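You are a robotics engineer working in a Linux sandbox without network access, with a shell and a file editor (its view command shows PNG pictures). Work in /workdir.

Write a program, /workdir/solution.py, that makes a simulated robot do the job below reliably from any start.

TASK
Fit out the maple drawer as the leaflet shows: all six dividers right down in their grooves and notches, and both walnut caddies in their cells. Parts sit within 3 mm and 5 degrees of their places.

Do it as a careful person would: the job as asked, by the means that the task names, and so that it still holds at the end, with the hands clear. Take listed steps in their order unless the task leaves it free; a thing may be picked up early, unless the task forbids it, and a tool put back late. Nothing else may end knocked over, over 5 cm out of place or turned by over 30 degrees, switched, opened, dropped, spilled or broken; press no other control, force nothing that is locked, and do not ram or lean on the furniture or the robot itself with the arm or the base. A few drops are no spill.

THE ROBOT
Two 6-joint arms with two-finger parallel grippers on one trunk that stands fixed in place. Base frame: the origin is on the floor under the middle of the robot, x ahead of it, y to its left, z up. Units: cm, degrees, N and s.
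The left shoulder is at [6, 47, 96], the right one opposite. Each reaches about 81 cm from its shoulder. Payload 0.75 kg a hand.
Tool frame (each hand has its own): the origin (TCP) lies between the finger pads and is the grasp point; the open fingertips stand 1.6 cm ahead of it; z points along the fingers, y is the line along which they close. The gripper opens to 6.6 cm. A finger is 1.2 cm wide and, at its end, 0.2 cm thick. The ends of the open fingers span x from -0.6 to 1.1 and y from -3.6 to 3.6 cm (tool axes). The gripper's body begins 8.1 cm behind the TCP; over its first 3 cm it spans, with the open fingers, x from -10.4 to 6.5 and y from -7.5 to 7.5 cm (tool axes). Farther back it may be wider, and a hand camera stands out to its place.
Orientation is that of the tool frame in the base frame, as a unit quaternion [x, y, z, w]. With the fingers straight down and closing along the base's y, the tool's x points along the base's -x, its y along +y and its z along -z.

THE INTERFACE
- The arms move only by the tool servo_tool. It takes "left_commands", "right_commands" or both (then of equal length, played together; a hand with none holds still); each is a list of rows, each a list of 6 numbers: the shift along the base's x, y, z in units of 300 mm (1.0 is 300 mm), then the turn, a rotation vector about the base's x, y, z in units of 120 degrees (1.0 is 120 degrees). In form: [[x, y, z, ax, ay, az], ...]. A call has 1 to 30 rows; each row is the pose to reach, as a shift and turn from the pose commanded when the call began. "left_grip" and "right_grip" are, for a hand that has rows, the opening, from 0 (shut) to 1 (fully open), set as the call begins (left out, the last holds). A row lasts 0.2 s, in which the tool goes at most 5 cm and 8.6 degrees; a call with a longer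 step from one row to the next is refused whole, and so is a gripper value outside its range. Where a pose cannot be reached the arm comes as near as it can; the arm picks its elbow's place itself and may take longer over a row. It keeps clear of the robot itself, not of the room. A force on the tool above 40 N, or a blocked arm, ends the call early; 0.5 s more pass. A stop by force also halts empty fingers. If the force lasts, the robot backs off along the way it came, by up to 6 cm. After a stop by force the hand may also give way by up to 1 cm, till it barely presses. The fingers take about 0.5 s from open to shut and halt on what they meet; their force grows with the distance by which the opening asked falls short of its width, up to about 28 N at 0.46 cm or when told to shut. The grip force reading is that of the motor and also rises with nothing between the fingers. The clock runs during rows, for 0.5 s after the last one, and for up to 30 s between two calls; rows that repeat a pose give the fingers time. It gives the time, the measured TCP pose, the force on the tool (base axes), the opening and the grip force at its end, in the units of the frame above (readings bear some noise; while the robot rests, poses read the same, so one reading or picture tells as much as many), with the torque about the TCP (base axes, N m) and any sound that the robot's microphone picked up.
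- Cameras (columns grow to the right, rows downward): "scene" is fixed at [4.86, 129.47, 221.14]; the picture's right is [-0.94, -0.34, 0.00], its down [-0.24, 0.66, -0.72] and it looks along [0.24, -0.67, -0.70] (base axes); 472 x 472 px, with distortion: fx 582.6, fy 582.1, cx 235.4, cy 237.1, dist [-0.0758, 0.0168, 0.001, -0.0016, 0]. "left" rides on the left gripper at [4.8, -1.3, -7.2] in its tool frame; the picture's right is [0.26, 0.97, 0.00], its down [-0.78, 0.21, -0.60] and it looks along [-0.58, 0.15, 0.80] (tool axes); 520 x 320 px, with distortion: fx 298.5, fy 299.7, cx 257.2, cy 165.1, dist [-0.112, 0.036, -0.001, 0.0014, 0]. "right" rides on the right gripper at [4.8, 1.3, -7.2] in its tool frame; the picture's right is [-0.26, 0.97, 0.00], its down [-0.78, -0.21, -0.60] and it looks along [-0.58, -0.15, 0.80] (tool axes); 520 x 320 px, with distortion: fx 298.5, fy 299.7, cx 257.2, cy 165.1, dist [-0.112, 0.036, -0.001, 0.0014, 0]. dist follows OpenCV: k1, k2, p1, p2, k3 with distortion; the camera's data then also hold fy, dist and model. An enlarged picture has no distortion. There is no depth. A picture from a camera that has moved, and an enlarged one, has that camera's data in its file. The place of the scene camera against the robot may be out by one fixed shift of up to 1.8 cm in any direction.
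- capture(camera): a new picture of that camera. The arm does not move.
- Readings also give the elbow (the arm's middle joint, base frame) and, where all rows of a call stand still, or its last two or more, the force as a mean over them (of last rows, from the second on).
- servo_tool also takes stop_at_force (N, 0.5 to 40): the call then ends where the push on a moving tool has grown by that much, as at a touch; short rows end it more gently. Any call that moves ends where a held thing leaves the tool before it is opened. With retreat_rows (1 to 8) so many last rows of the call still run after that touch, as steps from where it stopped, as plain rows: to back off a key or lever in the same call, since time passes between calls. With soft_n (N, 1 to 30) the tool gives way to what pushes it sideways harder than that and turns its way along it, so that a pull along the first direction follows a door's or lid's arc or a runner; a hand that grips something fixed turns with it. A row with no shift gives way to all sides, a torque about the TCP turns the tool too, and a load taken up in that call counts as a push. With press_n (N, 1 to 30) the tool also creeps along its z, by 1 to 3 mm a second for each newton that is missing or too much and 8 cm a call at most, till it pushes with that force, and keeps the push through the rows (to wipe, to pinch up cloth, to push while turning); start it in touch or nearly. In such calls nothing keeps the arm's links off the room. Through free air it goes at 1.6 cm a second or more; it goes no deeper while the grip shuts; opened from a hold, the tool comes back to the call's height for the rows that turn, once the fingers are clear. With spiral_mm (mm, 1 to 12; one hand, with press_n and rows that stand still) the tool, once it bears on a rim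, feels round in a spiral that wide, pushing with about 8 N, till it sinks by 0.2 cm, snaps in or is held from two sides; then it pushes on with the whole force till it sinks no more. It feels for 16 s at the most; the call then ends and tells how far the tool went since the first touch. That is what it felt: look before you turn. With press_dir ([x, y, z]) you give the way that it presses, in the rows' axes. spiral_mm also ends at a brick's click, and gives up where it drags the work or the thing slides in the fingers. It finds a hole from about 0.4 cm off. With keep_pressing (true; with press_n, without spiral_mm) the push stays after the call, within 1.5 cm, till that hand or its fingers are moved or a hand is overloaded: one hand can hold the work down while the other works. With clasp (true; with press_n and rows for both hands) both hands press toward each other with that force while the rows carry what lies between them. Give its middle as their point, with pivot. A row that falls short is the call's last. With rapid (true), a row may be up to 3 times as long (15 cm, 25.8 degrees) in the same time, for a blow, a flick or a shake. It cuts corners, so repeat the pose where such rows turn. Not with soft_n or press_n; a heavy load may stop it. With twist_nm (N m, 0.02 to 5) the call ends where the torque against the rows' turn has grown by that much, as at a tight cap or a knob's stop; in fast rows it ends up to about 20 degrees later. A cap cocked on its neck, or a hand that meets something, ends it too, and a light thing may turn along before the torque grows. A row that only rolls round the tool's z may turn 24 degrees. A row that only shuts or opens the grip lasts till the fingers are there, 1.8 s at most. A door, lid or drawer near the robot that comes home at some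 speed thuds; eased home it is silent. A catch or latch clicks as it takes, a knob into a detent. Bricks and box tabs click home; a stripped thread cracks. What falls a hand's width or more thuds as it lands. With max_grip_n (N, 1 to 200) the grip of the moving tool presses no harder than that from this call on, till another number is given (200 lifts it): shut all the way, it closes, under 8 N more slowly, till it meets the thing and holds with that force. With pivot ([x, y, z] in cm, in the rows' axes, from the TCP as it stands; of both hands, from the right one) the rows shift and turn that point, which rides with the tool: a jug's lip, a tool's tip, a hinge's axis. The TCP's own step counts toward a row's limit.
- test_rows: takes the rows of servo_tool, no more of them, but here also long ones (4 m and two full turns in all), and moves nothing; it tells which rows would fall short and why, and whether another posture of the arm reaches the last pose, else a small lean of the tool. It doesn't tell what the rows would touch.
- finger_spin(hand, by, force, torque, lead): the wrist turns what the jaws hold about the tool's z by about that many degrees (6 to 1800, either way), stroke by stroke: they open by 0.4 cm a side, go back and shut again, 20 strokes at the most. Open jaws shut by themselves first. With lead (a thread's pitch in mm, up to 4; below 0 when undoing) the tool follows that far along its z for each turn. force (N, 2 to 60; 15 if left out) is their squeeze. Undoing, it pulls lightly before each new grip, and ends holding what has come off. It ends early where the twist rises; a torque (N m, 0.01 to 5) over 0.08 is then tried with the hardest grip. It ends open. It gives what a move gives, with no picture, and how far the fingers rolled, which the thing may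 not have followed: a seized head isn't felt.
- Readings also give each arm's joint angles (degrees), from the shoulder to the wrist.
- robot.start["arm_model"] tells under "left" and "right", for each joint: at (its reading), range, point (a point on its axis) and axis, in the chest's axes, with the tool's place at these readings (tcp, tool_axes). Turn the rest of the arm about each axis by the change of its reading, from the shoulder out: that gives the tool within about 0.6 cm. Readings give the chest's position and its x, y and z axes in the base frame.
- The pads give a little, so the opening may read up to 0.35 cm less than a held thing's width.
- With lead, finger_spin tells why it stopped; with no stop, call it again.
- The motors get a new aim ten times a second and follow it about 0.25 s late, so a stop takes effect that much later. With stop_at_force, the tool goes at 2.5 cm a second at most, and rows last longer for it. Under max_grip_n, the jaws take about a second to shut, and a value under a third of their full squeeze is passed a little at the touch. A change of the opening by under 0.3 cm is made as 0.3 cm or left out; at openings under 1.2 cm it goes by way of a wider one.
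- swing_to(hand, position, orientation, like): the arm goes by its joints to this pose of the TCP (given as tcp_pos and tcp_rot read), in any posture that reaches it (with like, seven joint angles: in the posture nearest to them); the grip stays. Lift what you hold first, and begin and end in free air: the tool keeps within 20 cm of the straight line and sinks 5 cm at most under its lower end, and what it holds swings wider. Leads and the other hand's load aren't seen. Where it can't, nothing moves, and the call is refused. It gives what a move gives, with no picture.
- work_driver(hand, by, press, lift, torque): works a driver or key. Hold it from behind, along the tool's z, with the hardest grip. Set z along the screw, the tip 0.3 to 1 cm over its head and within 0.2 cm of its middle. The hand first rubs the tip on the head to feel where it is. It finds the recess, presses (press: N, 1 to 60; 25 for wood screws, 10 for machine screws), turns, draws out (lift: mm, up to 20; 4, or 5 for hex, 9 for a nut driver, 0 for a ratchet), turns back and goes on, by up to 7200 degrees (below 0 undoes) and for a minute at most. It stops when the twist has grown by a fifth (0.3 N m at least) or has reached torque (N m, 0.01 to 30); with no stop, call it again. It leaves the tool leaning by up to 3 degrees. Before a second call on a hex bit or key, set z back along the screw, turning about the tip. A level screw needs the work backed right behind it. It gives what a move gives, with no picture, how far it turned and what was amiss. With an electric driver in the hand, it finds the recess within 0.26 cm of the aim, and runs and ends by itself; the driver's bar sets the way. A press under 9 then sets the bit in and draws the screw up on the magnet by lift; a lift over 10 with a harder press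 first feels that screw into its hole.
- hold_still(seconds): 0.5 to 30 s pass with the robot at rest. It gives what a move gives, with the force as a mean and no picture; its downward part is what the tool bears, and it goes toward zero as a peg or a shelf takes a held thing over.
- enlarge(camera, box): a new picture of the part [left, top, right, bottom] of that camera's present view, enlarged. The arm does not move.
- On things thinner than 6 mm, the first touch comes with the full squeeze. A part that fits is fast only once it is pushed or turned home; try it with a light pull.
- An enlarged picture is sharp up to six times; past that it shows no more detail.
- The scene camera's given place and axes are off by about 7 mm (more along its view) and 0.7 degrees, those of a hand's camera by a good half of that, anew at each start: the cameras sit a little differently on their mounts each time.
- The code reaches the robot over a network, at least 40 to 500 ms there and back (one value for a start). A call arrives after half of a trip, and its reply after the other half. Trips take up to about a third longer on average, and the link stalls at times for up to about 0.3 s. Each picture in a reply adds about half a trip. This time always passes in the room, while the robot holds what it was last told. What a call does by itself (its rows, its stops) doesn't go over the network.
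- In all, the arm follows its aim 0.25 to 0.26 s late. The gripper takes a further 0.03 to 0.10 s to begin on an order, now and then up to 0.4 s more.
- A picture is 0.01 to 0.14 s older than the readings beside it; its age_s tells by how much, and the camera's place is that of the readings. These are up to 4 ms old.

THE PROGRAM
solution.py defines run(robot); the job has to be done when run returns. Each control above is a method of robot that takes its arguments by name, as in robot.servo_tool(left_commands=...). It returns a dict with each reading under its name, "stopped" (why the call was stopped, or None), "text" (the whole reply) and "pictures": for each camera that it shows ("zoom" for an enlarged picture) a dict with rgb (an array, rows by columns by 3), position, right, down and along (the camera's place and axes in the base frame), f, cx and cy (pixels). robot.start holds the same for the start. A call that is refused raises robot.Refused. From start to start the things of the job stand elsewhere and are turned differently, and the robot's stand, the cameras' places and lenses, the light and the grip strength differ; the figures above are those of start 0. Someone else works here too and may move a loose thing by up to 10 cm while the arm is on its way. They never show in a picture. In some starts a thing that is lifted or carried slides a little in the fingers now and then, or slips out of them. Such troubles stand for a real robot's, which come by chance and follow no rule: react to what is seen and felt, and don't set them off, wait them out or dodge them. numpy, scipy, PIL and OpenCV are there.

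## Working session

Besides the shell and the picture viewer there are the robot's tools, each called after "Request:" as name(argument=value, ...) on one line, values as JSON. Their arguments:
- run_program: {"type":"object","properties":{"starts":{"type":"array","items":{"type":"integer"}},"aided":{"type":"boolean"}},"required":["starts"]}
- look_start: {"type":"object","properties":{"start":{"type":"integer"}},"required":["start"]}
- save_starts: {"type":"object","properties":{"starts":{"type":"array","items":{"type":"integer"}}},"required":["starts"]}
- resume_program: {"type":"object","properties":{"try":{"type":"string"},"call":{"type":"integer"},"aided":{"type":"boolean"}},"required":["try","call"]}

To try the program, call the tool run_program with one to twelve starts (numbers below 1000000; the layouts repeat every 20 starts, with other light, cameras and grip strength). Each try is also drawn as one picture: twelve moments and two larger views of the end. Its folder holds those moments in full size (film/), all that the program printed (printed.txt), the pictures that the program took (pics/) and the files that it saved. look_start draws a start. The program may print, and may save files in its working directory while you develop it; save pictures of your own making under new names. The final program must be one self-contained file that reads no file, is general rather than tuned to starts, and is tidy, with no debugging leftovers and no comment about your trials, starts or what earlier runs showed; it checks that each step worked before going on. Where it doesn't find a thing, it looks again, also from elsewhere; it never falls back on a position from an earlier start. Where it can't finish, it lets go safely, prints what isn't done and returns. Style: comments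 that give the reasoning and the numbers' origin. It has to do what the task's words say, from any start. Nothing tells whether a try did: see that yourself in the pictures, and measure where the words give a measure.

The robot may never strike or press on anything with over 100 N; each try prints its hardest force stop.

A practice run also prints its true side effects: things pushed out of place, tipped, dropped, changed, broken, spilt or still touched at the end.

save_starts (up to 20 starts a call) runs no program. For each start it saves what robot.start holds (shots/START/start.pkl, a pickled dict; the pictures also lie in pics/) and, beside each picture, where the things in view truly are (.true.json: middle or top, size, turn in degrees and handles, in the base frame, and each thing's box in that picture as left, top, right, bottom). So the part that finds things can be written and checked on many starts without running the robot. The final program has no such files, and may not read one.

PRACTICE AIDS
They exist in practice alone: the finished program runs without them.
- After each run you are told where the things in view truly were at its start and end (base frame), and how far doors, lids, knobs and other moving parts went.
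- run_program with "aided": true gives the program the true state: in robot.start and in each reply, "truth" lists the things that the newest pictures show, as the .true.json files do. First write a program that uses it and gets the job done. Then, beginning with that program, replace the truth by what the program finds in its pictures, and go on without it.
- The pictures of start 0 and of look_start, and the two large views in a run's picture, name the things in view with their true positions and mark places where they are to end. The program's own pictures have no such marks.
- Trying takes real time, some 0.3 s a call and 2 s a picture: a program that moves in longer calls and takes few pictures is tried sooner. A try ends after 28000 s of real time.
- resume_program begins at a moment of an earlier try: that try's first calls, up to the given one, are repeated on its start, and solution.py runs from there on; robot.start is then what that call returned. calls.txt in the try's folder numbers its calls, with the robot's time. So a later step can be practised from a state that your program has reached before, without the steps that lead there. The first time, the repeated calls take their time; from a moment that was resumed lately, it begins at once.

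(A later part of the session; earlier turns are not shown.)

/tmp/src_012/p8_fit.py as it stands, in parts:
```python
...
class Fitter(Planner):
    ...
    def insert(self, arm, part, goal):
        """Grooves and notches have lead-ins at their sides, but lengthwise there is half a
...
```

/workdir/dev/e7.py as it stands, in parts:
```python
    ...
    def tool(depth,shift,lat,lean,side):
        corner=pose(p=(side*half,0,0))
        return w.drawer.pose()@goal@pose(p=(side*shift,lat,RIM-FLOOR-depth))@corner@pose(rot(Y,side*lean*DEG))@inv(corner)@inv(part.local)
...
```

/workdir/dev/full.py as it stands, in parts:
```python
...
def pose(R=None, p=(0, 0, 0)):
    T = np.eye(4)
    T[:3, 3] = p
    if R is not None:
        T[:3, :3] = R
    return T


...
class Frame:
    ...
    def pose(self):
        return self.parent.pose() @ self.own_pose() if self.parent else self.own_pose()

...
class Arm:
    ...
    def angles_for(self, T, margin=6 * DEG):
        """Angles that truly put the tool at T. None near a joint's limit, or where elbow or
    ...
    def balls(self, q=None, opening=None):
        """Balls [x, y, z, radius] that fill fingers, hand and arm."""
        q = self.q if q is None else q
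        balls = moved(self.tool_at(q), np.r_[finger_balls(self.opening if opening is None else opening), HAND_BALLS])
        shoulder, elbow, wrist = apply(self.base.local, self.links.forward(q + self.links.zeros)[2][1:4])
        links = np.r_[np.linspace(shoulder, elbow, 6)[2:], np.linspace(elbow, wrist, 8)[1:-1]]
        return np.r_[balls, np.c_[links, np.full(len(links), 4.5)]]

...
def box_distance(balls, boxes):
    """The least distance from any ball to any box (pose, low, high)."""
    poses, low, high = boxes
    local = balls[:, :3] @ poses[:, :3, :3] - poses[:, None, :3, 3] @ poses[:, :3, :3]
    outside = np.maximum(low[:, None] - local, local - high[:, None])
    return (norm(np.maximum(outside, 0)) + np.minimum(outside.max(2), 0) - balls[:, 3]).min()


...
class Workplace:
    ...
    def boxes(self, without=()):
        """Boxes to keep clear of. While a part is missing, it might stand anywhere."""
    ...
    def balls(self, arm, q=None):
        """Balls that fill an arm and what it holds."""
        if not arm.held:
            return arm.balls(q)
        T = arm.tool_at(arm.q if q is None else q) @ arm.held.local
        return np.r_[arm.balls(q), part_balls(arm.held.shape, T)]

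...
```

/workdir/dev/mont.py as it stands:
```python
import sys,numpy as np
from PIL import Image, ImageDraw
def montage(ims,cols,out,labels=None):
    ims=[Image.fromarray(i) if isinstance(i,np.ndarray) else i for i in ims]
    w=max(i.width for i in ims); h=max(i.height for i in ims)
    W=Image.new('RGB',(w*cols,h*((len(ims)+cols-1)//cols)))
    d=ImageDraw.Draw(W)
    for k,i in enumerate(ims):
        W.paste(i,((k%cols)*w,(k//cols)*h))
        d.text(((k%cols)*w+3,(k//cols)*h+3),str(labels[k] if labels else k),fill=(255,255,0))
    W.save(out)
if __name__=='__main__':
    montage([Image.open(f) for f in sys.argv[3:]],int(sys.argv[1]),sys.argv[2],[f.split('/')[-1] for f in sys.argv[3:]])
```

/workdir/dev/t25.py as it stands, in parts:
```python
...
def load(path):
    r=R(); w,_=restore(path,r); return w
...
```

```bash
cd /workdir; for s in 31 20; do echo == $s; grep -v '^  look' runs/014_start$s/printed.txt | grep -v '^@  ' | cut -c1-150; done
```

```text
== 31
kit [36.62 -6.43 75.14  0.   -0.    0.01]
   colour 277.4571288508551 [42.08 34.28 75.04  6.75 -4.87 51.51]
   edges True [41.95 33.84 75.08 -0.87  0.85 52.84]
   colour 252.4157126434996 [30.06 34.33 74.97  0.99  2.45 19.41]
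   edges True [30.2  34.39 75.12 -0.35  0.67 19.16]
checkpoint 0 at call 55
two-notch divider cost 1.7 left [1.86 0.   3.83] [6.1 0.  0.6] 55
   opening 0.53 [ 1.92 -0.11 -0.01 -0.13 -0.16  0.25]
   left at [ 0.28 -1.   -0.06 -0.34 -0.49 -0.09]
checkpoint 1 at call 108
four-notch divider cost 0.2 left [-0.36  0.    4.07] [-4.1  0.   0.6] 108
   opening 0.53 [ 1.71 -1.5   0.98 -0.22 -0.16 -0.15]
   left at [ 0.09 -0.74  0.16  0.06  0.05 -0.  ]
checkpoint 2 at call 155
cross divider cost 0.0 right [0.4 0.  4. ] [0.  5.1 0.6] 155
   opening 0.49 [ 0.9   0.93  0.67  0.19 -0.37  0.12]
   left at [-0.1   0.16  0.32 -0.3   0.07 -0.01]
checkpoint 3 at call 211
cross divider cost 0.0 right [0.4 0.  4. ] [ 0.  -5.1  0.6] 211
   opening 0.49 [ 0.45  0.4   0.93  0.06 -0.07 -0.02]
The right arm stopped: stopped in row 5 (right hand): the held thing left the tool; the commanded pose is now the measured one
Looking again: the cross divider is not in the fingers.
   colour 148.22808792190375 [ 36.54 -34.73  75.16  -1.23   0.38   0.26]
   edges True [ 36.49 -34.67  75.11  -0.32  -0.03   0.17]
cross divider cost 0.0 right [0.4 0.  4. ] [ 0.  -5.1  0.6] 230
   opening 0.53 [ 0.5   0.12 -0.92  0.2  -0.03 -0.19]
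   left at [-0.25  0.29  0.22 -0.14  0.02 -0.01]
checkpoint 4 at call 289
short divider cost 0.0 right [0.4 0.  4. ] [-7.6 10.2  0.6] 289
   opening 0.48 [ 2.31  0.58  0.54  0.12 -0.19  0.11]
   left at [-0.24  0.14  0.12 -0.35  0.18  0.42]
checkpoint 5 at call 348
short divider cost 1.6 right [0.4 0.  4. ] [ -7.6 -10.2   0.6] 348
   opening 0.49 [ 0.39  0.1   0.84  0.01  0.07 -0.28]
   left at [ 0.48  0.51  0.15 -0.44  0.46  0.01]
checkpoint 6 at call 391
caddy cost 6.1 left [0.4  0.   4.63] [-4.1  5.1  5.6] 391
   opening 0.7 [-0.06 -0.96  1.34  0.07  0.15 -0.25]
@@ h  58.0 miss [ 1.  -0.   0.2] lean 3.8 [0.62 5.4 ] [32.3, -1.6, 84.7] 10.0 1 [81.8, 87.5]
@@ h  49.0 miss [ 0.9 -0.4 -1.3] lean 3.4 [0.57 5.39] [32.3, -1.6, 83.6] 10.0 0 [80.8, 86.5]
   left at [-0.16 -2.1  -0.64 -0.46 -0.16  0.09]
caddy cost 0.0 right [-0.4  0.   4.6] [  9.35 -10.35   0.6 ] 423
   opening 0.7 [ 0.45 -1.31 -0.24 -0.25  0.1  -0.12]
@@ h  63.5 miss [-1.  -1.4 -0.5] lean 0.6 [-0.28  4.59] [45.7, -16.9, 84.9] -90.0 1 [82.0, 87.7]
@@ h  63.5 miss [-0.3 -0.5  0.5] lean 0.5 [-0.29  4.59] [45.8, -16.8, 85.0] -90.0 1 [82.1, 87.8]
@@ h  54.0 miss [-0.4 -0.6 -0. ] lean 0.6 [-0.29  4.58] [45.8, -16.8, 84.0] -90.0 0 [81.1, 86.8]
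@@ h  43.0 miss [-0.6  0.1 -1. ] lean 0.4 [-0.3   4.57] [45.8, -16.8, 82.8] -90.0 0 [80.0, 85.6]
@@ h  10.0 miss [-0.6 -0.7 -2.2] lean -0.9 [-0.29  4.63] [45.9, -16.9, 79.4] -90.0 1 [76.6, 82.3]
@@ h   1.0 miss [-0.1 -1.1  0.4] lean -0.9 [-0.29  4.66] [45.8, -16.9, 78.9] -90.0 2 [76.0, 81.7]
@@ h   1.0 miss [-0.4 -0.3 -0.4] lean -0.7 [-0.28  4.64] [45.8, -16.8, 78.8] -90.0 2 [75.9, 81.7]
   left at [ 0.91 -0.52 -0.53 -0.33  0.42 -1.  ]
checkpoint 7 at call 474
caddy cost 0.4 left [0.39 0.   4.53] [ 9.35 10.35  0.6 ] 474
   opening 0.7 [-1.13  0.39  1.44  0.09  0.17  0.21]
@@ h  63.5 miss [-3.1 -1.1 -2.7] lean -9.6 [0.41 4.52] [45.5, 3.8, 84.7] 89.0 2 [81.8, 87.7]
@@ h  63.5 miss [ 0.3  3.1 -2. ] lean -9.6 [0.39 4.53] [45.8, 4.1, 84.8] 90.0 0 [82.0, 87.6]
@@ h  63.5 miss [ 3.3  0.9 -0.6] lean -9.4 [0.44 4.54] [46.0, 3.9, 84.9] 90.0 0 [82.1, 87.8]
@@ h  63.5 miss [-0.7  1.2  1.9] lean -9.6 [0.43 4.54] [45.7, 4.0, 85.2] 90.0 0 [82.3, 88.0]
@@ h  54.0 miss [-1.   1.4 -5.9] lean -9.5 [0.38 4.55] [45.7, 4.0, 83.4] 90.0 0 [80.6, 86.3]
@@ h  54.0 miss [ 0.1  0.1 -2.7] lean -9.4 [0.38 4.57] [45.8, 3.9, 83.8] 90.0 0 [81.0, 86.6]
@@ h  43.0 miss [-0.4  2.8 -0.9] lean -9.7 [0.44 4.59] [45.7, 4.1, 82.8] 90.0 0 [80.0, 85.7]
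@@ h  43.0 miss [-1.7  1.7 -4.9] lean -10.2 [0.38 4.66] [45.7, 4.0, 82.5] 90.0 0 [79.7, 85.3]
@@ h  43.0 miss [ 2.2 -0.3 -2.1] lean -9.7 [0.43 4.63] [45.9, 3.8, 82.8] 90.0 1 [79.9, 85.6]
@@ h  10.0 miss [ 1.2  0.6 -8.8] lean -6.0 [0.33 5.24] [45.6, 3.9, 78.7] 90.0 1 [75.8, 81.5]
@@ h  10.0 miss [-2.   1.9 -1.7] lean -8.0 [0.32 5.29] [45.7, 4.1, 79.4] 90.0 2 [76.5, 82.3]
@@ h   1.0 miss [-0.4  1.7 -1. ] lean -7.8 [0.29 5.31] [45.7, 4.1, 78.6] 90.0 0 [75.8, 81.5]
@@ h   1.0 miss [-0.2 -1.  -1.1] lean -8.1 [0.35 5.34] [45.7, 3.8, 78.7] 90.0 0 [75.8, 81.5]
   left at [-0.31 -1.16 -0.31 -0.07  0.09 -0.02]
[[-0.06  0.21  0.05  0.11 -0.   -0.27]
 [-0.05  0.01  0.17  0.02  0.29 -0.01]]
[[ 0.09  0.06  0.02 -0.03  0.1   0.14]
 [-0.01 -0.07  0.06 -0.04 -0.03 -0.06]]
== 20
kit [50.84 -0.72 75.17 -0.   -0.   -0.01]
   colour 185.88922644394762 [63.16 34.66 75.4  -3.25 -9.74 -0.1 ]
   edges True [62.43 35.17 75.18 -0.36  0.03  3.56]
   colour 138.8349177710759 [ 46.78  38.73  75.11   8.96   6.2  -34.36]
   edges True [ 46.96  38.16  75.19   1.66   2.02 -33.11]
checkpoint 0 at call 56
two-notch divider cost 12.0 left [-9.44  0.    4.26] [6.1 0.  0.6] 56
   opening 0.48 [ 0.96 -0.91  0.8  -0.09 -0.04 -0.  ]
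   left at [ 0.44 -0.55 -0.11 -0.06  0.01 -0.03]
checkpoint 1 at call 108
four-notch divider cost 1.5 left [-2.62  0.    4.14] [-4.1  0.   0.6] 108
   opening 0.51 [ 1.37 -0.4   0.23 -0.02 -0.2  -0.09]
   left at [ 0.44 -0.31  0.01 -0.23 -0.27 -0.1 ]
checkpoint 2 at call 155
cross divider cost 7.6 right [-6.42  0.    4.23] [0.  5.1 0.6] 155
   opening 0.51 [-0.95  0.38 -0.07  0.02  0.29 -0.12]
   left at [-0.33 -0.21  0.32 -0.53 -0.01  0.1 ]
checkpoint 3 at call 203
cross divider cost 0.5 right [-0.36  0.    4.1 ] [ 0.  -5.1  0.6] 203
   opening 0.51 [ 2.05  0.48  0.75 -0.04 -0.23 -0.13]
   left at [ 0.55  0.45  0.61 -0.26  0.24 -0.16]
checkpoint 4 at call 257
short divider cost 10.2 right [-0.36  0.    3.9 ] [-8.2  0.   0.6] 257
   opening 0.51 [-0.23  0.21 -1.76 -0.04  0.02  0.03]
@@ h   8.0 miss [-0.9  0.5  1.1] lean -14.9 [-0.38  3.69] [43.3, -1.4, 79.2] -50.0 0 [76.7, 81.7]
@@ h  -1.0 miss [0.6 2.  2.6] lean -15.4 [-0.36  3.77] [43.4, -1.3, 78.5] -50.0 1 [76.0, 81.0]
@@ h  -1.0 miss [0.  0.4 1.7] lean -15.2 [-0.37  3.7 ] [43.4, -1.5, 78.3] -50.0 1 [75.8, 80.9]
   left at [ 0.61 -0.61  0.15 -0.27  0.49 -0.22]
short divider cost 0.8 left [0.39 0.   4.1 ] [-7.6 10.2  0.6] 291
   opening 0.51 [-1.38  1.05 -0.96  0.23  0.49 -0.01]
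   left at [ 0.79 -0.41  0.79  0.5   0.18 -0.16]
checkpoint 5 at call 369
short divider cost 1.9 right [0.4 0.  4. ] [ -7.6 -10.2   0.6] 369
   opening 0.51 [-0.5   0.51  1.14 -0.    0.2  -0.03]
   left at [ 0.48 -0.2   0.64 -0.21  1.17 -0.72]
checkpoint 6 at call 454
caddy cost 9.6 left [0.36 0.   4.43] [-4.1  5.1  5.6] 454
   opening 0.68 [ 1.56 -1.43 -0.23 -0.06 -0.65  0.1 ]
@@ h  58.0 miss [ 1.2 -0.8 -1.5] lean -23.8 [0.63 4.36] [47.5, 3.6, 84.2] 170.0 1 [81.4, 87.1]
@@ h  49.0 miss [0.7 2.1 0.2] lean -25.3 [0.45 4.47] [47.5, 3.6, 83.6] 170.0 1 [80.8, 86.5]
Looking again: the caddy is not where it was left.
   colour 123.1265496483422 [47.14  2.97 77.63 -2.64  8.74 70.28]
   edges False [47.67  3.17 78.44 -9.01  8.06 79.78]
   colour 268.71477526243365 [47.85  2.49 77.69 -8.36  5.55 78.8 ]
   edges False [ 47.46   1.86  78.34 -18.82  18.83  78.68]
   colour 310.12150713435005 [48.2   2.71 77.68 -6.59  2.54 78.65]
   edges False [48.06  3.16 78.26 -1.81 -0.5  79.68]
   colour 415.0259448187274 [48.27  2.96 77.65 -6.89 -2.02 77.97]
   edges False [47.88  3.13 80.05 -3.69  2.61 78.12]
   colour 390.7602833004092 [  48.03    3.31   77.33    5.91   -2.26 -102.19]
   edges True [ 47.73   3.62  80.36   1.24   0.19 -99.71]
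caddy cost 2.2 right [-0.33  0.    4.83] [  9.35 -10.35   0.6 ] 511
   opening 0.68 [-0.35 -0.67 -3.19 -0.4   0.32  0.13]
@@ h  63.5 miss [-1.3  0.6 -3. ] lean -33.9 [-0.27  4.42] [60.7, -11.8, 84.6] 90.0 1 [81.8, 87.5]
@@ h  63.5 miss [-0.9 -2.2  0.6] lean -33.8 [-0.26  4.41] [60.8, -12.0, 85.0] 90.0 1 [82.1, 87.8]
@@ h  63.5 miss [ 0.5 -0.   0.6] lean -33.9 [-0.26  4.41] [60.9, -11.8, 85.0] 90.0 1 [82.1, 87.8]
@@ h  54.0 miss [ 0.5 -0.2 -0.6] lean -34.0 [-0.26  4.42] [60.9, -11.8, 83.9] 90.0 1 [81.1, 86.8]
@@ h  43.0 miss [-1.7 -0.8  0.2] lean -34.8 [-0.28  4.43] [60.8, -11.9, 82.9] 90.0 1 [80.1, 85.8]
@@ h  10.0 miss [ 1.9 -1.7 -0.3] lean -33.2 [-0.32  4.37] [61.0, -12.0, 79.5] 90.0 0 [76.7, 82.4]
@@ h   1.0 miss [-1.7 -0.4  0.1] lean -35.1 [-0.29  4.43] [60.8, -11.9, 78.7] 90.0 2 [75.8, 81.6]
@@ h   1.0 miss [ 1.6 -0.  -0.7] lean -33.6 [-0.3  4.4] [60.9, -11.8, 78.6] 90.0 0 [75.8, 81.4]
@@ h   1.0 miss [-1.4 -0.5  1. ] lean -35.4 [-0.31  4.43] [60.8, -11.9, 78.8] 90.0 1 [75.9, 81.7]
@@ h   1.0 miss [2.6 0.8 0.3] lean -33.2 [-0.32  4.37] [61.0, -11.7, 78.7] 90.0 1 [75.8, 81.6]
@@ h   1.0 miss [-4.   1.1  4.6] lean -37.2 [-0.43  4.12] [60.8, -11.8, 78.8] 90.0 1 [76.0, 81.7]
@@ h  10.0 miss [-1.3  0.1 -3.9] lean -36.3 [-0.37  4.32] [60.8, -11.7, 79.1] 89.0 3 [76.1, 82.1]
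@@ h  10.0 miss [0.1 2.6 0.3] lean -34.9 [-0.32  4.42] [60.9, -11.6, 79.6] 89.0 2 [76.6, 82.6]
@@ h  10.0 miss [ 0.7 -0.7  1.5] lean -33.8 [-0.26  4.41] [60.8, -11.9, 79.7] 90.0 0 [76.9, 82.5]
@@ h   1.0 miss [-0.1 -0.5  1.9] lean -33.7 [-0.27  4.39] [60.8, -11.9, 78.9] 89.0 1 [76.0, 81.7]
@@ h   1.0 miss [ 1.2 -0.3 -1.3] lean -32.6 [-0.27  4.52] [60.9, -11.8, 78.7] 89.0 1 [75.8, 81.5]
@@ h   1.0 miss [-2.7 -0.3  1.9] lean -34.6 [-0.36  4.39] [60.8, -11.9, 78.9] 90.0 2 [76.0, 81.8]
@@ h   1.0 miss [ 0.4 -0.2 -0.9] lean -34.1 [-0.39  4.41] [60.9, -11.8, 78.6] 90.0 0 [75.8, 81.4]
   left at [ 0.99  0.04  0.02 -0.43  0.46 -0.44]
checkpoint 7 at call 622
caddy cost 5.4 left [0.33 0.   4.83] [ 9.35 10.35  0.6 ] 622
   opening 0.68 [-0.15  0.62  0.29  0.01  0.02 -0.16]
@@ h  63.5 miss [ 0.5 -0.2 -2.1] lean 34.3 [0.29 4.79] [60.8, 8.9, 84.7] -90.0 0 [81.8, 87.5]
@@ h  54.0 miss [-3.4  0.9 -5.8] lean 34.7 [0.31 4.81] [60.6, 9.0, 83.4] -90.0 1 [80.5, 86.3]
@@ h  54.0 miss [0.3 1.3 0.3] lean 34.7 [0.31 4.81] [60.9, 9.0, 84.0] -90.0 1 [81.1, 86.8]
@@ h  43.0 miss [-0.3  1.1 -1.5] lean 35.1 [0.36 4.81] [60.9, 9.0, 82.7] -90.0 0 [79.9, 85.6]
@@ h  10.0 miss [-0.1  0.7 -4. ] lean 35.1 [0.32 4.81] [60.8, 8.9, 79.2] -90.0 0 [76.4, 82.0]
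@@ h  10.0 miss [-2.2  0.  -0.1] lean 35.8 [0.41 4.82] [60.7, 8.9, 79.6] -90.0 0 [76.8, 82.4]
@@ h   1.0 miss [ 0.9  0.1 -0.6] lean 35.8 [0.36 4.79] [60.9, 8.9, 78.6] -90.0 1 [75.8, 81.5]
   left at [ 0.84  0.26 -0.2   0.06  0.44  0.08]
[[ 0.    0.01 -0.11  0.09  0.06 -0.07]
 [-0.01  0.01  0.06 -0.03  0.02  0.08]]
[[-0.01 -0.11  0.12  0.07  0.01  0.07]
 [ 0.02 -0.04  0.12 -0.02  0.19  0.01]]
```

```bash
cd /workdir; grep -n -B7 -A14 'not where it was left' runs/014_start20/printed.txt | cut -c1-200; n=$(grep -B1 'not where it was left' runs/014_start20/printed.txt | head -1 | awk '{print $2}'); cd runs/014_start20; python3 - $n <<'EOF'
import sys; sys.path.insert(0,'/workdir/dev')
from mont import *
n=int(sys.argv[1]); ims=[Image.open(f'v{k:03d}.jpg') for k in range(n-5,n+1)]
ims=[i.resize((int(i.width*min(620/i.width,480/i.height)),int(i.height*min(620/i.width,480/i.height)))) for i in ims]
montage(ims,3,'/workdir/pics/m.png',list(range(n-5,n+1)))
EOF
```

```text
376-  look 268 call 485 right f579 blur 2 dra:0.65/22 two:0.73/27 fou:0.51/19 cro:0.51/41 sho!:0.55/6 cad:0.54/247 0.4s
377-  look 269 call 486 scene f1866 blur 0 dra:0.83/43 two:0.77/36 fou:0.81/29 cro:0.76/32 cro:0.82/76 sho:0.76/10 sho:0.82/48 cad!:0.17/8 0.3s
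378-  look 270 call 487 left f273 blur 0 dra:0.66/18 two:0.72/53 fou:0.60/46 cro:0.50/19 sho!:0.00/2 cad!:0.47/209 0.2s
379-@@ h  49.0 miss [0.7 2.1 0.2] lean -25.3 [0.45 4.47] [47.5, 3.6, 83.6] 170.0 1 [80.8, 86.5]
380-  look 271 call 492 right f586 blur 1 dra:0.65/33 two:0.65/26 fou:0.67/33 cro:0.60/45 sho!:0.67/5 cad!:0.47/327 0.6s
381-  look 272 call 493 scene f1866 blur 0 dra:0.85/28 two:0.71/10 fou:0.75/24 cro:0.84/22 cro:0.81/36 sho:0.84/21 sho:0.81/48 cad!:0.43/44 0.5s
382-  look 273 call 494 left f273 blur 1 dra:0.51/34 two:0.59/32 fou:0.62/47 cro!:0.50/22 cro!:0.36/6 sho!:0.42/25 cad!:0.48/192 0.5s
383:Looking again: the caddy is not where it was left.
384-  look 274 call 500 right f273 blur 1 dra:0.79/55 two:0.77/66 fou:0.73/72 cro!:0.44/55 cro:0.72/62 sho!:0.36/27 sho:0.70/21 cad!:0.00/1 0.3s
385-  look 275 call 502 left f273 blur 1 dra:0.69/27 two:0.80/38 fou:0.54/31 cro!:0.48/56 cro:0.72/23 sho:0.57/28 sho:0.67/11 0.2s
386-   colour 123.1265496483422 [47.14  2.97 77.63 -2.64  8.74 70.28]
387-  look 276 call 502 scene f1202 blur 0 dra:0.81/44 two:0.71/17 fou:0.74/20 cro:0.61/15 cro:0.74/24 sho:0.85/16 sho:0.78/26 cad!:0.36/49 0.2s
388-  look 277 call 502 pinned f273 blur 0 dra:0.77/56 two:0.76/66 fou:0.78/62 cro:0.53/40 cro:0.71/62 sho!:0.40/19 sho:0.69/21 cad!:0.00/1 cad:0.53/123 0.3s
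389-  look 278 call 502 pinned f273 blur 0 dra:0.68/29 two:0.80/39 fou:0.60/25 cro:0.60/39 cro:0.72/23 sho:0.57/28 sho:0.67/11 cad!:0.30/132 0.2s
390-   edges False [47.67  3.17 78.44 -9.01  8.06 79.78]
391-  look 279 call 504 left f273 blur 1 dra:0.70/20 two:0.65/36 fou:0.55/41 cro!:0.48/91 sho:0.57/26 cad:0.76/89 0.2s
392-   colour 268.71477526243365 [47.85  2.49 77.69 -8.36  5.55 78.8 ]
393-  look 280 call 504 scene f1202 blur 0 dra:0.83/43 two:0.73/17 fou:0.73/21 cro:0.57/13 cro:0.77/24 sho:0.85/16 sho:0.78/26 cad!:0.43/47 0.3s
394-  look 281 call 504 pinned f273 blur 0 dra:0.77/57 two:0.76/66 fou:0.77/61 cro:0.55/40 cro:0.71/62 sho!:0.40/18 sho:0.68/21 cad!:0.00/1 cad:0.50/112 0.3s
395-  look 282 call 504 pinned f273 blur 0 dra:0.71/28 two:0.81/38 fou:0.62/25 cro:0.56/42 cro:0.71/23 sho:0.59/28 sho:0.67/11 cad!:0.31/118 0.3s
396-  look 283 call 504 pinned f273 blur 0 dra:0.74/23 two:0.64/36 fou:0.54/24 cro:0.54/74 sho:0.60/26 cad:0.75/89 cad!:0.35/118 0.2s
397-   edges False [ 47.46   1.86  78.34 -18.82  18.83  78.68]
```

View /workdir/pics/m.png

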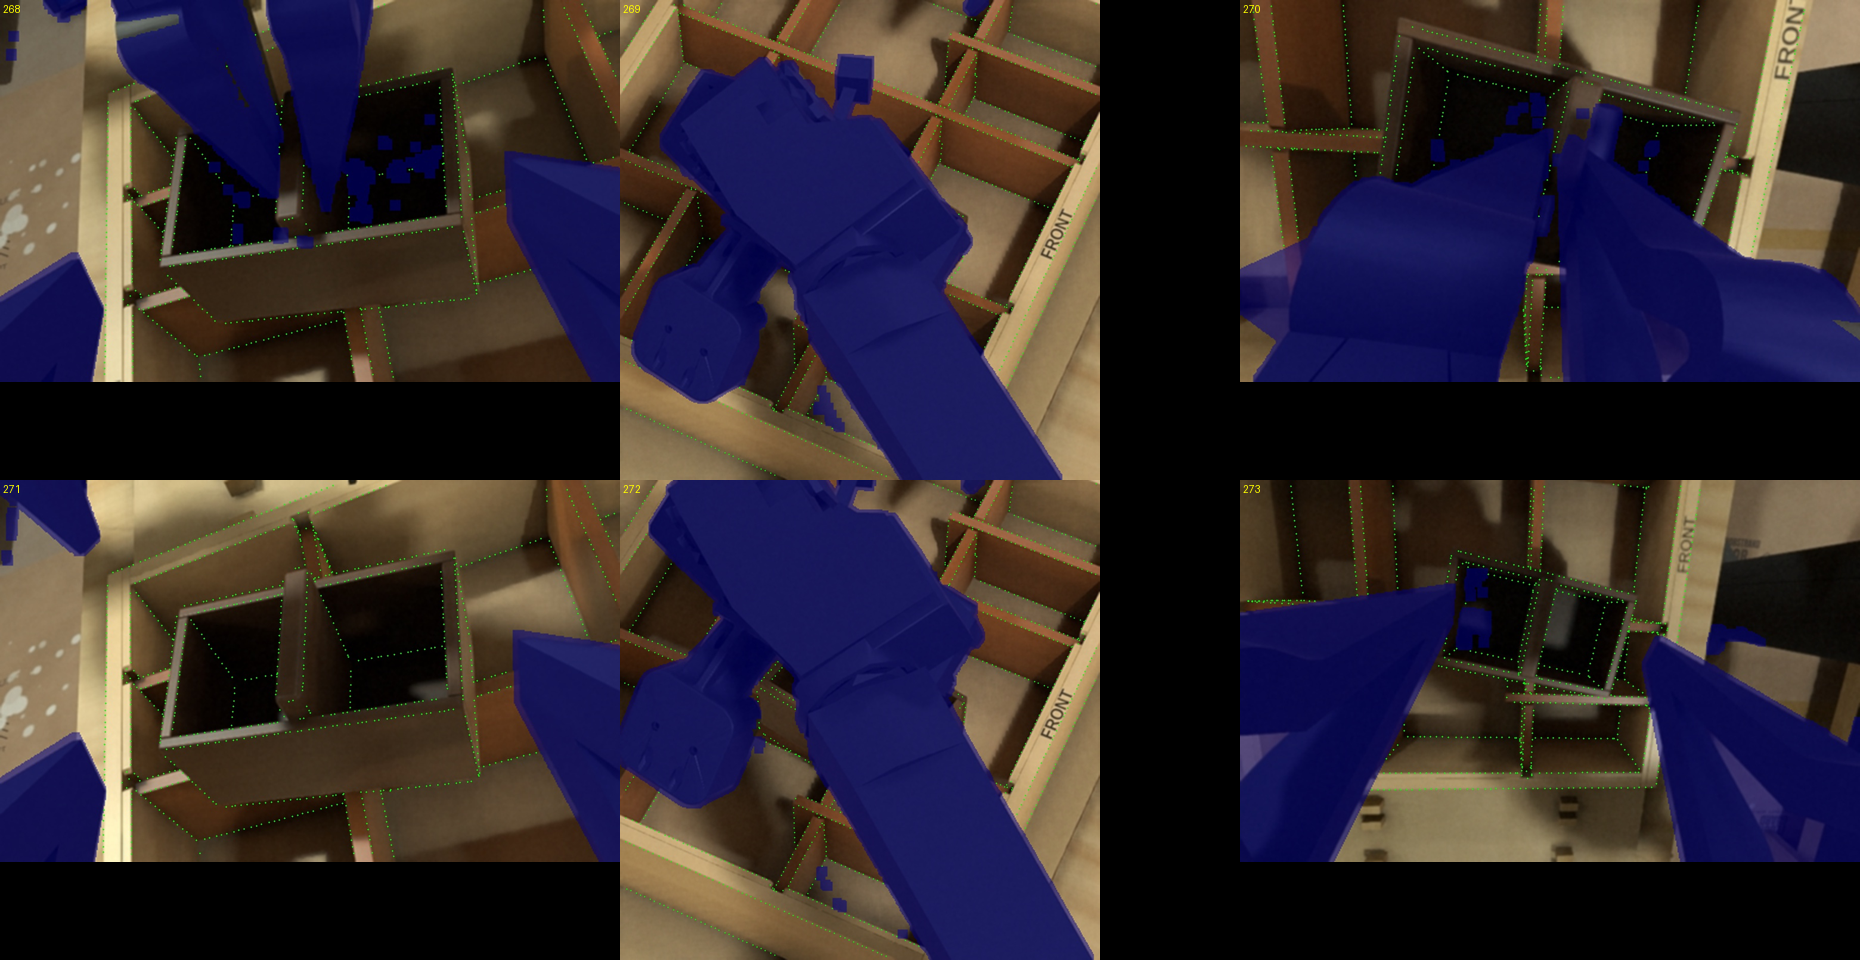

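```bash
cd /workdir/dev; cat > t29.py <<'EOF'
import pickle,sys,glob,numpy as np
for run in sys.argv[1:]:
    L=pickle.load(open(f'{run}/log.pkl','rb'))['calls']
    for k,(n,kw,r) in enumerate(L):
        if r.get('stopped') and 'left the tool' in r['stopped']:
            h='left' if 'left_commands' in kw else 'right'
            print(run,k,r['stopped'][:50])
            for j in range(k-3,k+1):
                n2,kw2,r2=L[j]; rows=kw2.get(h+'_commands')
                print('   ',j,n2,r2.get('time_s'),r2.get(h+'_tcp_pos'),r2.get(h+'_opening'),len(rows) if rows else '',np.round(np.array(rows)[[min(4,len(rows)-1),-1],:3]*30,1).tolist() if rows else '',kw2.get(h+'_grip'))
            print('   ',r['text'][-300:].replace('\n',' | '))
EOF
python3 t29.py ../runs/01[34]_*; sed -n 1,12p ../runs/014_start31/calls.txt; cat e7.py
```

```text
../runs/013_start32 452 stopped in row 5 (right hand): the held thing left
    449 servo_tool 779.5 [47.82, 2.94, 85.41] 2.58 11 [[-0.3, 0.2, -3.3], [0.1, 0.1, -3.4]] None
    450 servo_tool 780.9 [47.87, 3.07, 85.48] 0.69 3 [[0.0, 0.0, 0.0], [0.0, 0.0, 0.0]] 0.0
    451 servo_tool 783.5 [47.87, 2.97, 87.69] 0.69 10 [[0.4, -0.1, 2.8], [-0.0, -0.0, 2.1]] None
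    452 servo_tool 785.0 [47.96, 2.98, 91.07] 0.0 12 [[0.2, -0.3, 4.9], [-0.2, -0.2, 6.6]] None
    ht_elbow: [25.2, -28.8, 111.31] | right joints allow a turn about the tool's z of: [210.0, -130.0] | chest position: [0.01, -0.0, 96.02] | chest axes: [[1.0, 0.0, 0.0], [0.0, 1.0, 0.0], [0.0, 0.0, 1.0]] | stopped in row 5 (right hand): the held thing left the tool; the commanded pose is now the measured one
../runs/013_start32 822 stopped in row 8 (left hand): the held thing left 
    819 servo_tool 1337.1 [47.3, 45.61, 79.72] 0.69 3 [[0.0, 0.0, 0.0], [0.0, 0.0, 0.0]] 0.0
    820 servo_tool 1339.5 [47.3, 45.68, 81.67] 0.69 9 [[0.3, -0.5, 2.2], [-0.1, -0.1, 2.0]] None
    821 servo_tool 1342.5 [47.09, 45.33, 88.07] 0.69 12 [[0.1, -0.3, 4.2], [-0.2, -0.2, 6.5]] None
    822 servo_tool 1345.3 [61.15, 26.03, 90.72] 0.0 15 [[10.4, -10.6, 2.3], [13.8, -36.1, 2.1]] None
    27.62, -30.71, 110.3] | left joints allow a turn about the tool's z of: [240.0, -100.0] | chest position: [0.01, -0.0, 96.02] | chest axes: [[1.0, 0.0, 0.0], [0.0, 1.0, 0.0], [0.0, 0.0, 1.0]] | heard: thud | stopped in row 8 (left hand): the held thing left the tool; the commanded pose is now the measured one
../runs/014_start31 219 stopped in row 5 (right hand): the held thing left
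    216 servo_tool 357.5 [36.91, -34.37, 79.36] 2.58 11 [[-0.3, -0.3, -2.6], [-0.0, 0.1, -3.4]] None
    217 servo_tool 358.9 [36.89, -34.36, 79.37] 0.49 3 [[0.0, 0.0, 0.0], [0.0, 0.0, 0.0]] 0.0
    218 servo_tool 361.2 [36.97, -34.47, 81.28] 0.48 9 [[0.3, 0.1, 2.1], [-0.0, -0.1, 2.0]] None
    219 servo_tool 362.8 [37.01, -34.54, 84.4] 0.0 12 [[0.3, 0.0, 4.1], [-0.0, -0.2, 6.6]] None
    ht_elbow: [16.19, -42.5, 124.51] | right joints allow a turn about the tool's z of: [150.0, -200.0] | chest position: [-0.02, 0.0, 96.0] | chest axes: [[1.0, 0.0, 0.0], [0.0, 1.0, 0.0], [0.0, 0.0, 1.0]] | stopped in row 5 (right hand): the held thing left the tool; the commanded pose is now the measured one
1 1.3 s swing_to
2 2.1 s swing_to
3 5.7 s servo_tool
4 8.6 s servo_tool
5 8.7 s enlarge
6 9.3 s enlarge
7 14.7 s servo_tool
8 17.4 s servo_tool
9 17.5 s enlarge
10 22.9 s servo_tool
11 25.8 s servo_tool
12 25.9 s enlarge
def run(robot):
    rec=Recorder(robot)
    try: main(rec)
    finally: rec.save()
def main(robot):
    w=Fitter(robot); w.find_kit()
    for a in w.arms: w.calibrate(a)
    key=sorted(t['centre'][0] for t in robot.start['truth'] if 'caddy' in t['name'])[0]
    depth={39.0:1.0,29.6:1.8,31.5:2.6}[key]; print('DEPTH',depth)
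    arm=w.arms[0]; part=w.dividers[1]; goal=places()[1][0]
    G=pose(DOWN,(0,0,5-depth))@pose(p=(-.4,0,0))
    if arm.angles_for(w.drawer.pose()@goal@G) is None or abs(arm.angles_for(w.drawer.pose()@goal@G)[5])>2: goal=places()[1][1]
    w.take(arm,part,G); half=15.65
    def tool(depth,shift,lat,lean,side):
        corner=pose(p=(side*half,0,0))
        return w.drawer.pose()@goal@pose(p=(side*shift,lat,RIM-FLOOR-depth))@corner@pose(rot(Y,side*lean*DEG))@inv(corner)@inv(part.local)
    def show(tag,side,look=True):
        before=part.pose_in(w.drawer); P=w.watch(arm,part) if look else before
        ends=[apply(inv(goal)@Q,[(side*half,0,0),(-side*half,0,0)]) for Q in (before,P)]
        ends=[np.c_[side*e[:,0]-[half,-half],e[:,1],RIM-FLOOR-e[:,2]]*10 for e in ends]; G=inv(part.local)
        r=[c[2] for c in robot.calls if c[0]=='servo_tool'][-1]; tr=[(t['centre'],t['foot_top_z']) for t in robot.calls[-1][2]['truth'] if 'four' in t['name']]
        print(f'@  {tag:8s}',*ends[0].round(1),'->',*ends[1].round(1),f'lean {np.arctan2(G[0,2],-G[2,2])/DEG:.1f}',(arm.aim-arm.lag(arm.q,0)-arm.q)/DEG,r['left_force'],r['left_wrist_torque'],*tr)
    w.go(arm,arm.angles_for(tool(-2.8,0,0,0,1))); w.station(arm,part,goal); show('high',1)
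    for k,lat in enumerate((0,0.15,-0.15,0.22,-0.22,0.1)):
        side=(-1)**k
        arm.line(arm.tool.pose(),tool(-1.5,-.17,lat,2.5,side)); arm.line(tool(-1.5,-.17,lat,2.5,side),tool(-.5,-.17,lat,2.5,side)); show(f'hov {lat}',side)
        arm.line(tool(-.5,-.17,lat,2.5,side),tool(.6,-.17,lat,2.5,side),free=False); show('in',side)
        arm.line(arm.tool.pose(),raised(arm.tool.pose(),1.8))
    for side in (1,):
        T=tool(-.5,.3,1.2,3,side); arm.line(arm.tool.pose(),raised(T,1)); arm.line(raised(T,1),T); show('rim',side)
        for k in range(7):
            arm.line(raised(T,-.25*k),raised(T,-.25*(k+1)),free=False); show('press',side)
    print(arm.lags/DEG)
```

```bash
cd /workdir/dev; python3 - <<'EOF'
import pickle
L=pickle.load(open('../runs/013_start32/log.pkl','rb'))['calls']
for k in (830,):
    for j in range(k,k+10):
        if L[j][2].get('truth'):
            for t in L[j][2]['truth']:
                if 'caddy' in t['name'] or 'short' in t['name']: print(j,t)
            break
import time
from full import *
from t25 import load
w=load('../runs/014_start20/state_4.pkl')
a=w.arms[0]; T=a.tool.pose(); t=time.time()
for _ in range(1000): a.angles_for(T)
print('ik ms',time.time()-t)
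b=w.boxes(); t=time.time()
for _ in range(200): box_distance(a.balls(),b)
print('crowd ms',(time.time()-t)*5,len(b[0]))
import json
print([ (t['name'],t.get('size')) for t in json.load(open('../shots/0/pics/000_scene.true.json'))['things']])
EOF
```

```text
830 {'name': 'short divider', 'centre': [44.0, 8.7, 78.3], 'size': [10.1, 0.6, 5.0], 'yaw': 0.0, 'tilt': 0, 'foot_top_z': [75.8, 80.8]}
830 {'name': 'walnut caddy', 'centre': [58.2, 32.1, 78.6], 'size': [9.3, 5.6, 5.6], 'yaw': 112.0, 'tilt': 8, 'foot_top_z': [75.2, 82.0]}
830 {'name': 'short divider', 'centre': [44.0, -11.6, 78.3], 'size': [10.1, 0.6, 5.0], 'yaw': 1.0, 'tilt': 0, 'foot_top_z': [75.8, 80.8]}
830 {'name': 'walnut caddy', 'centre': [60.8, -11.7, 78.6], 'size': [9.3, 5.6, 5.6], 'yaw': 90.0, 'tilt': 0, 'foot_top_z': [75.8, 81.4]}
ik ms 0.0454714298248291
crowd ms 0.4359090328216553 87
[('four-notch divider', [31.3, 0.6, 5.0]), ('long two-notch divider', [31.3, 0.6, 5.0]), ('cross divider', [25.3, 0.6, 5.0]), ('short divider', [10.1, 0.6, 5.0]), ('walnut caddy', [9.3, 5.6, 5.6]), ('cross divider', [25.3, 0.6, 5.0]), ('short divider', [10.1, 0.6, 5.0]), ('walnut caddy', [9.3, 5.6, 5.6]), ('maple drawer', [33.0, 27.0, 6.4]), ('drawer kit board', [88.0, 32.0, 2.4])]
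```

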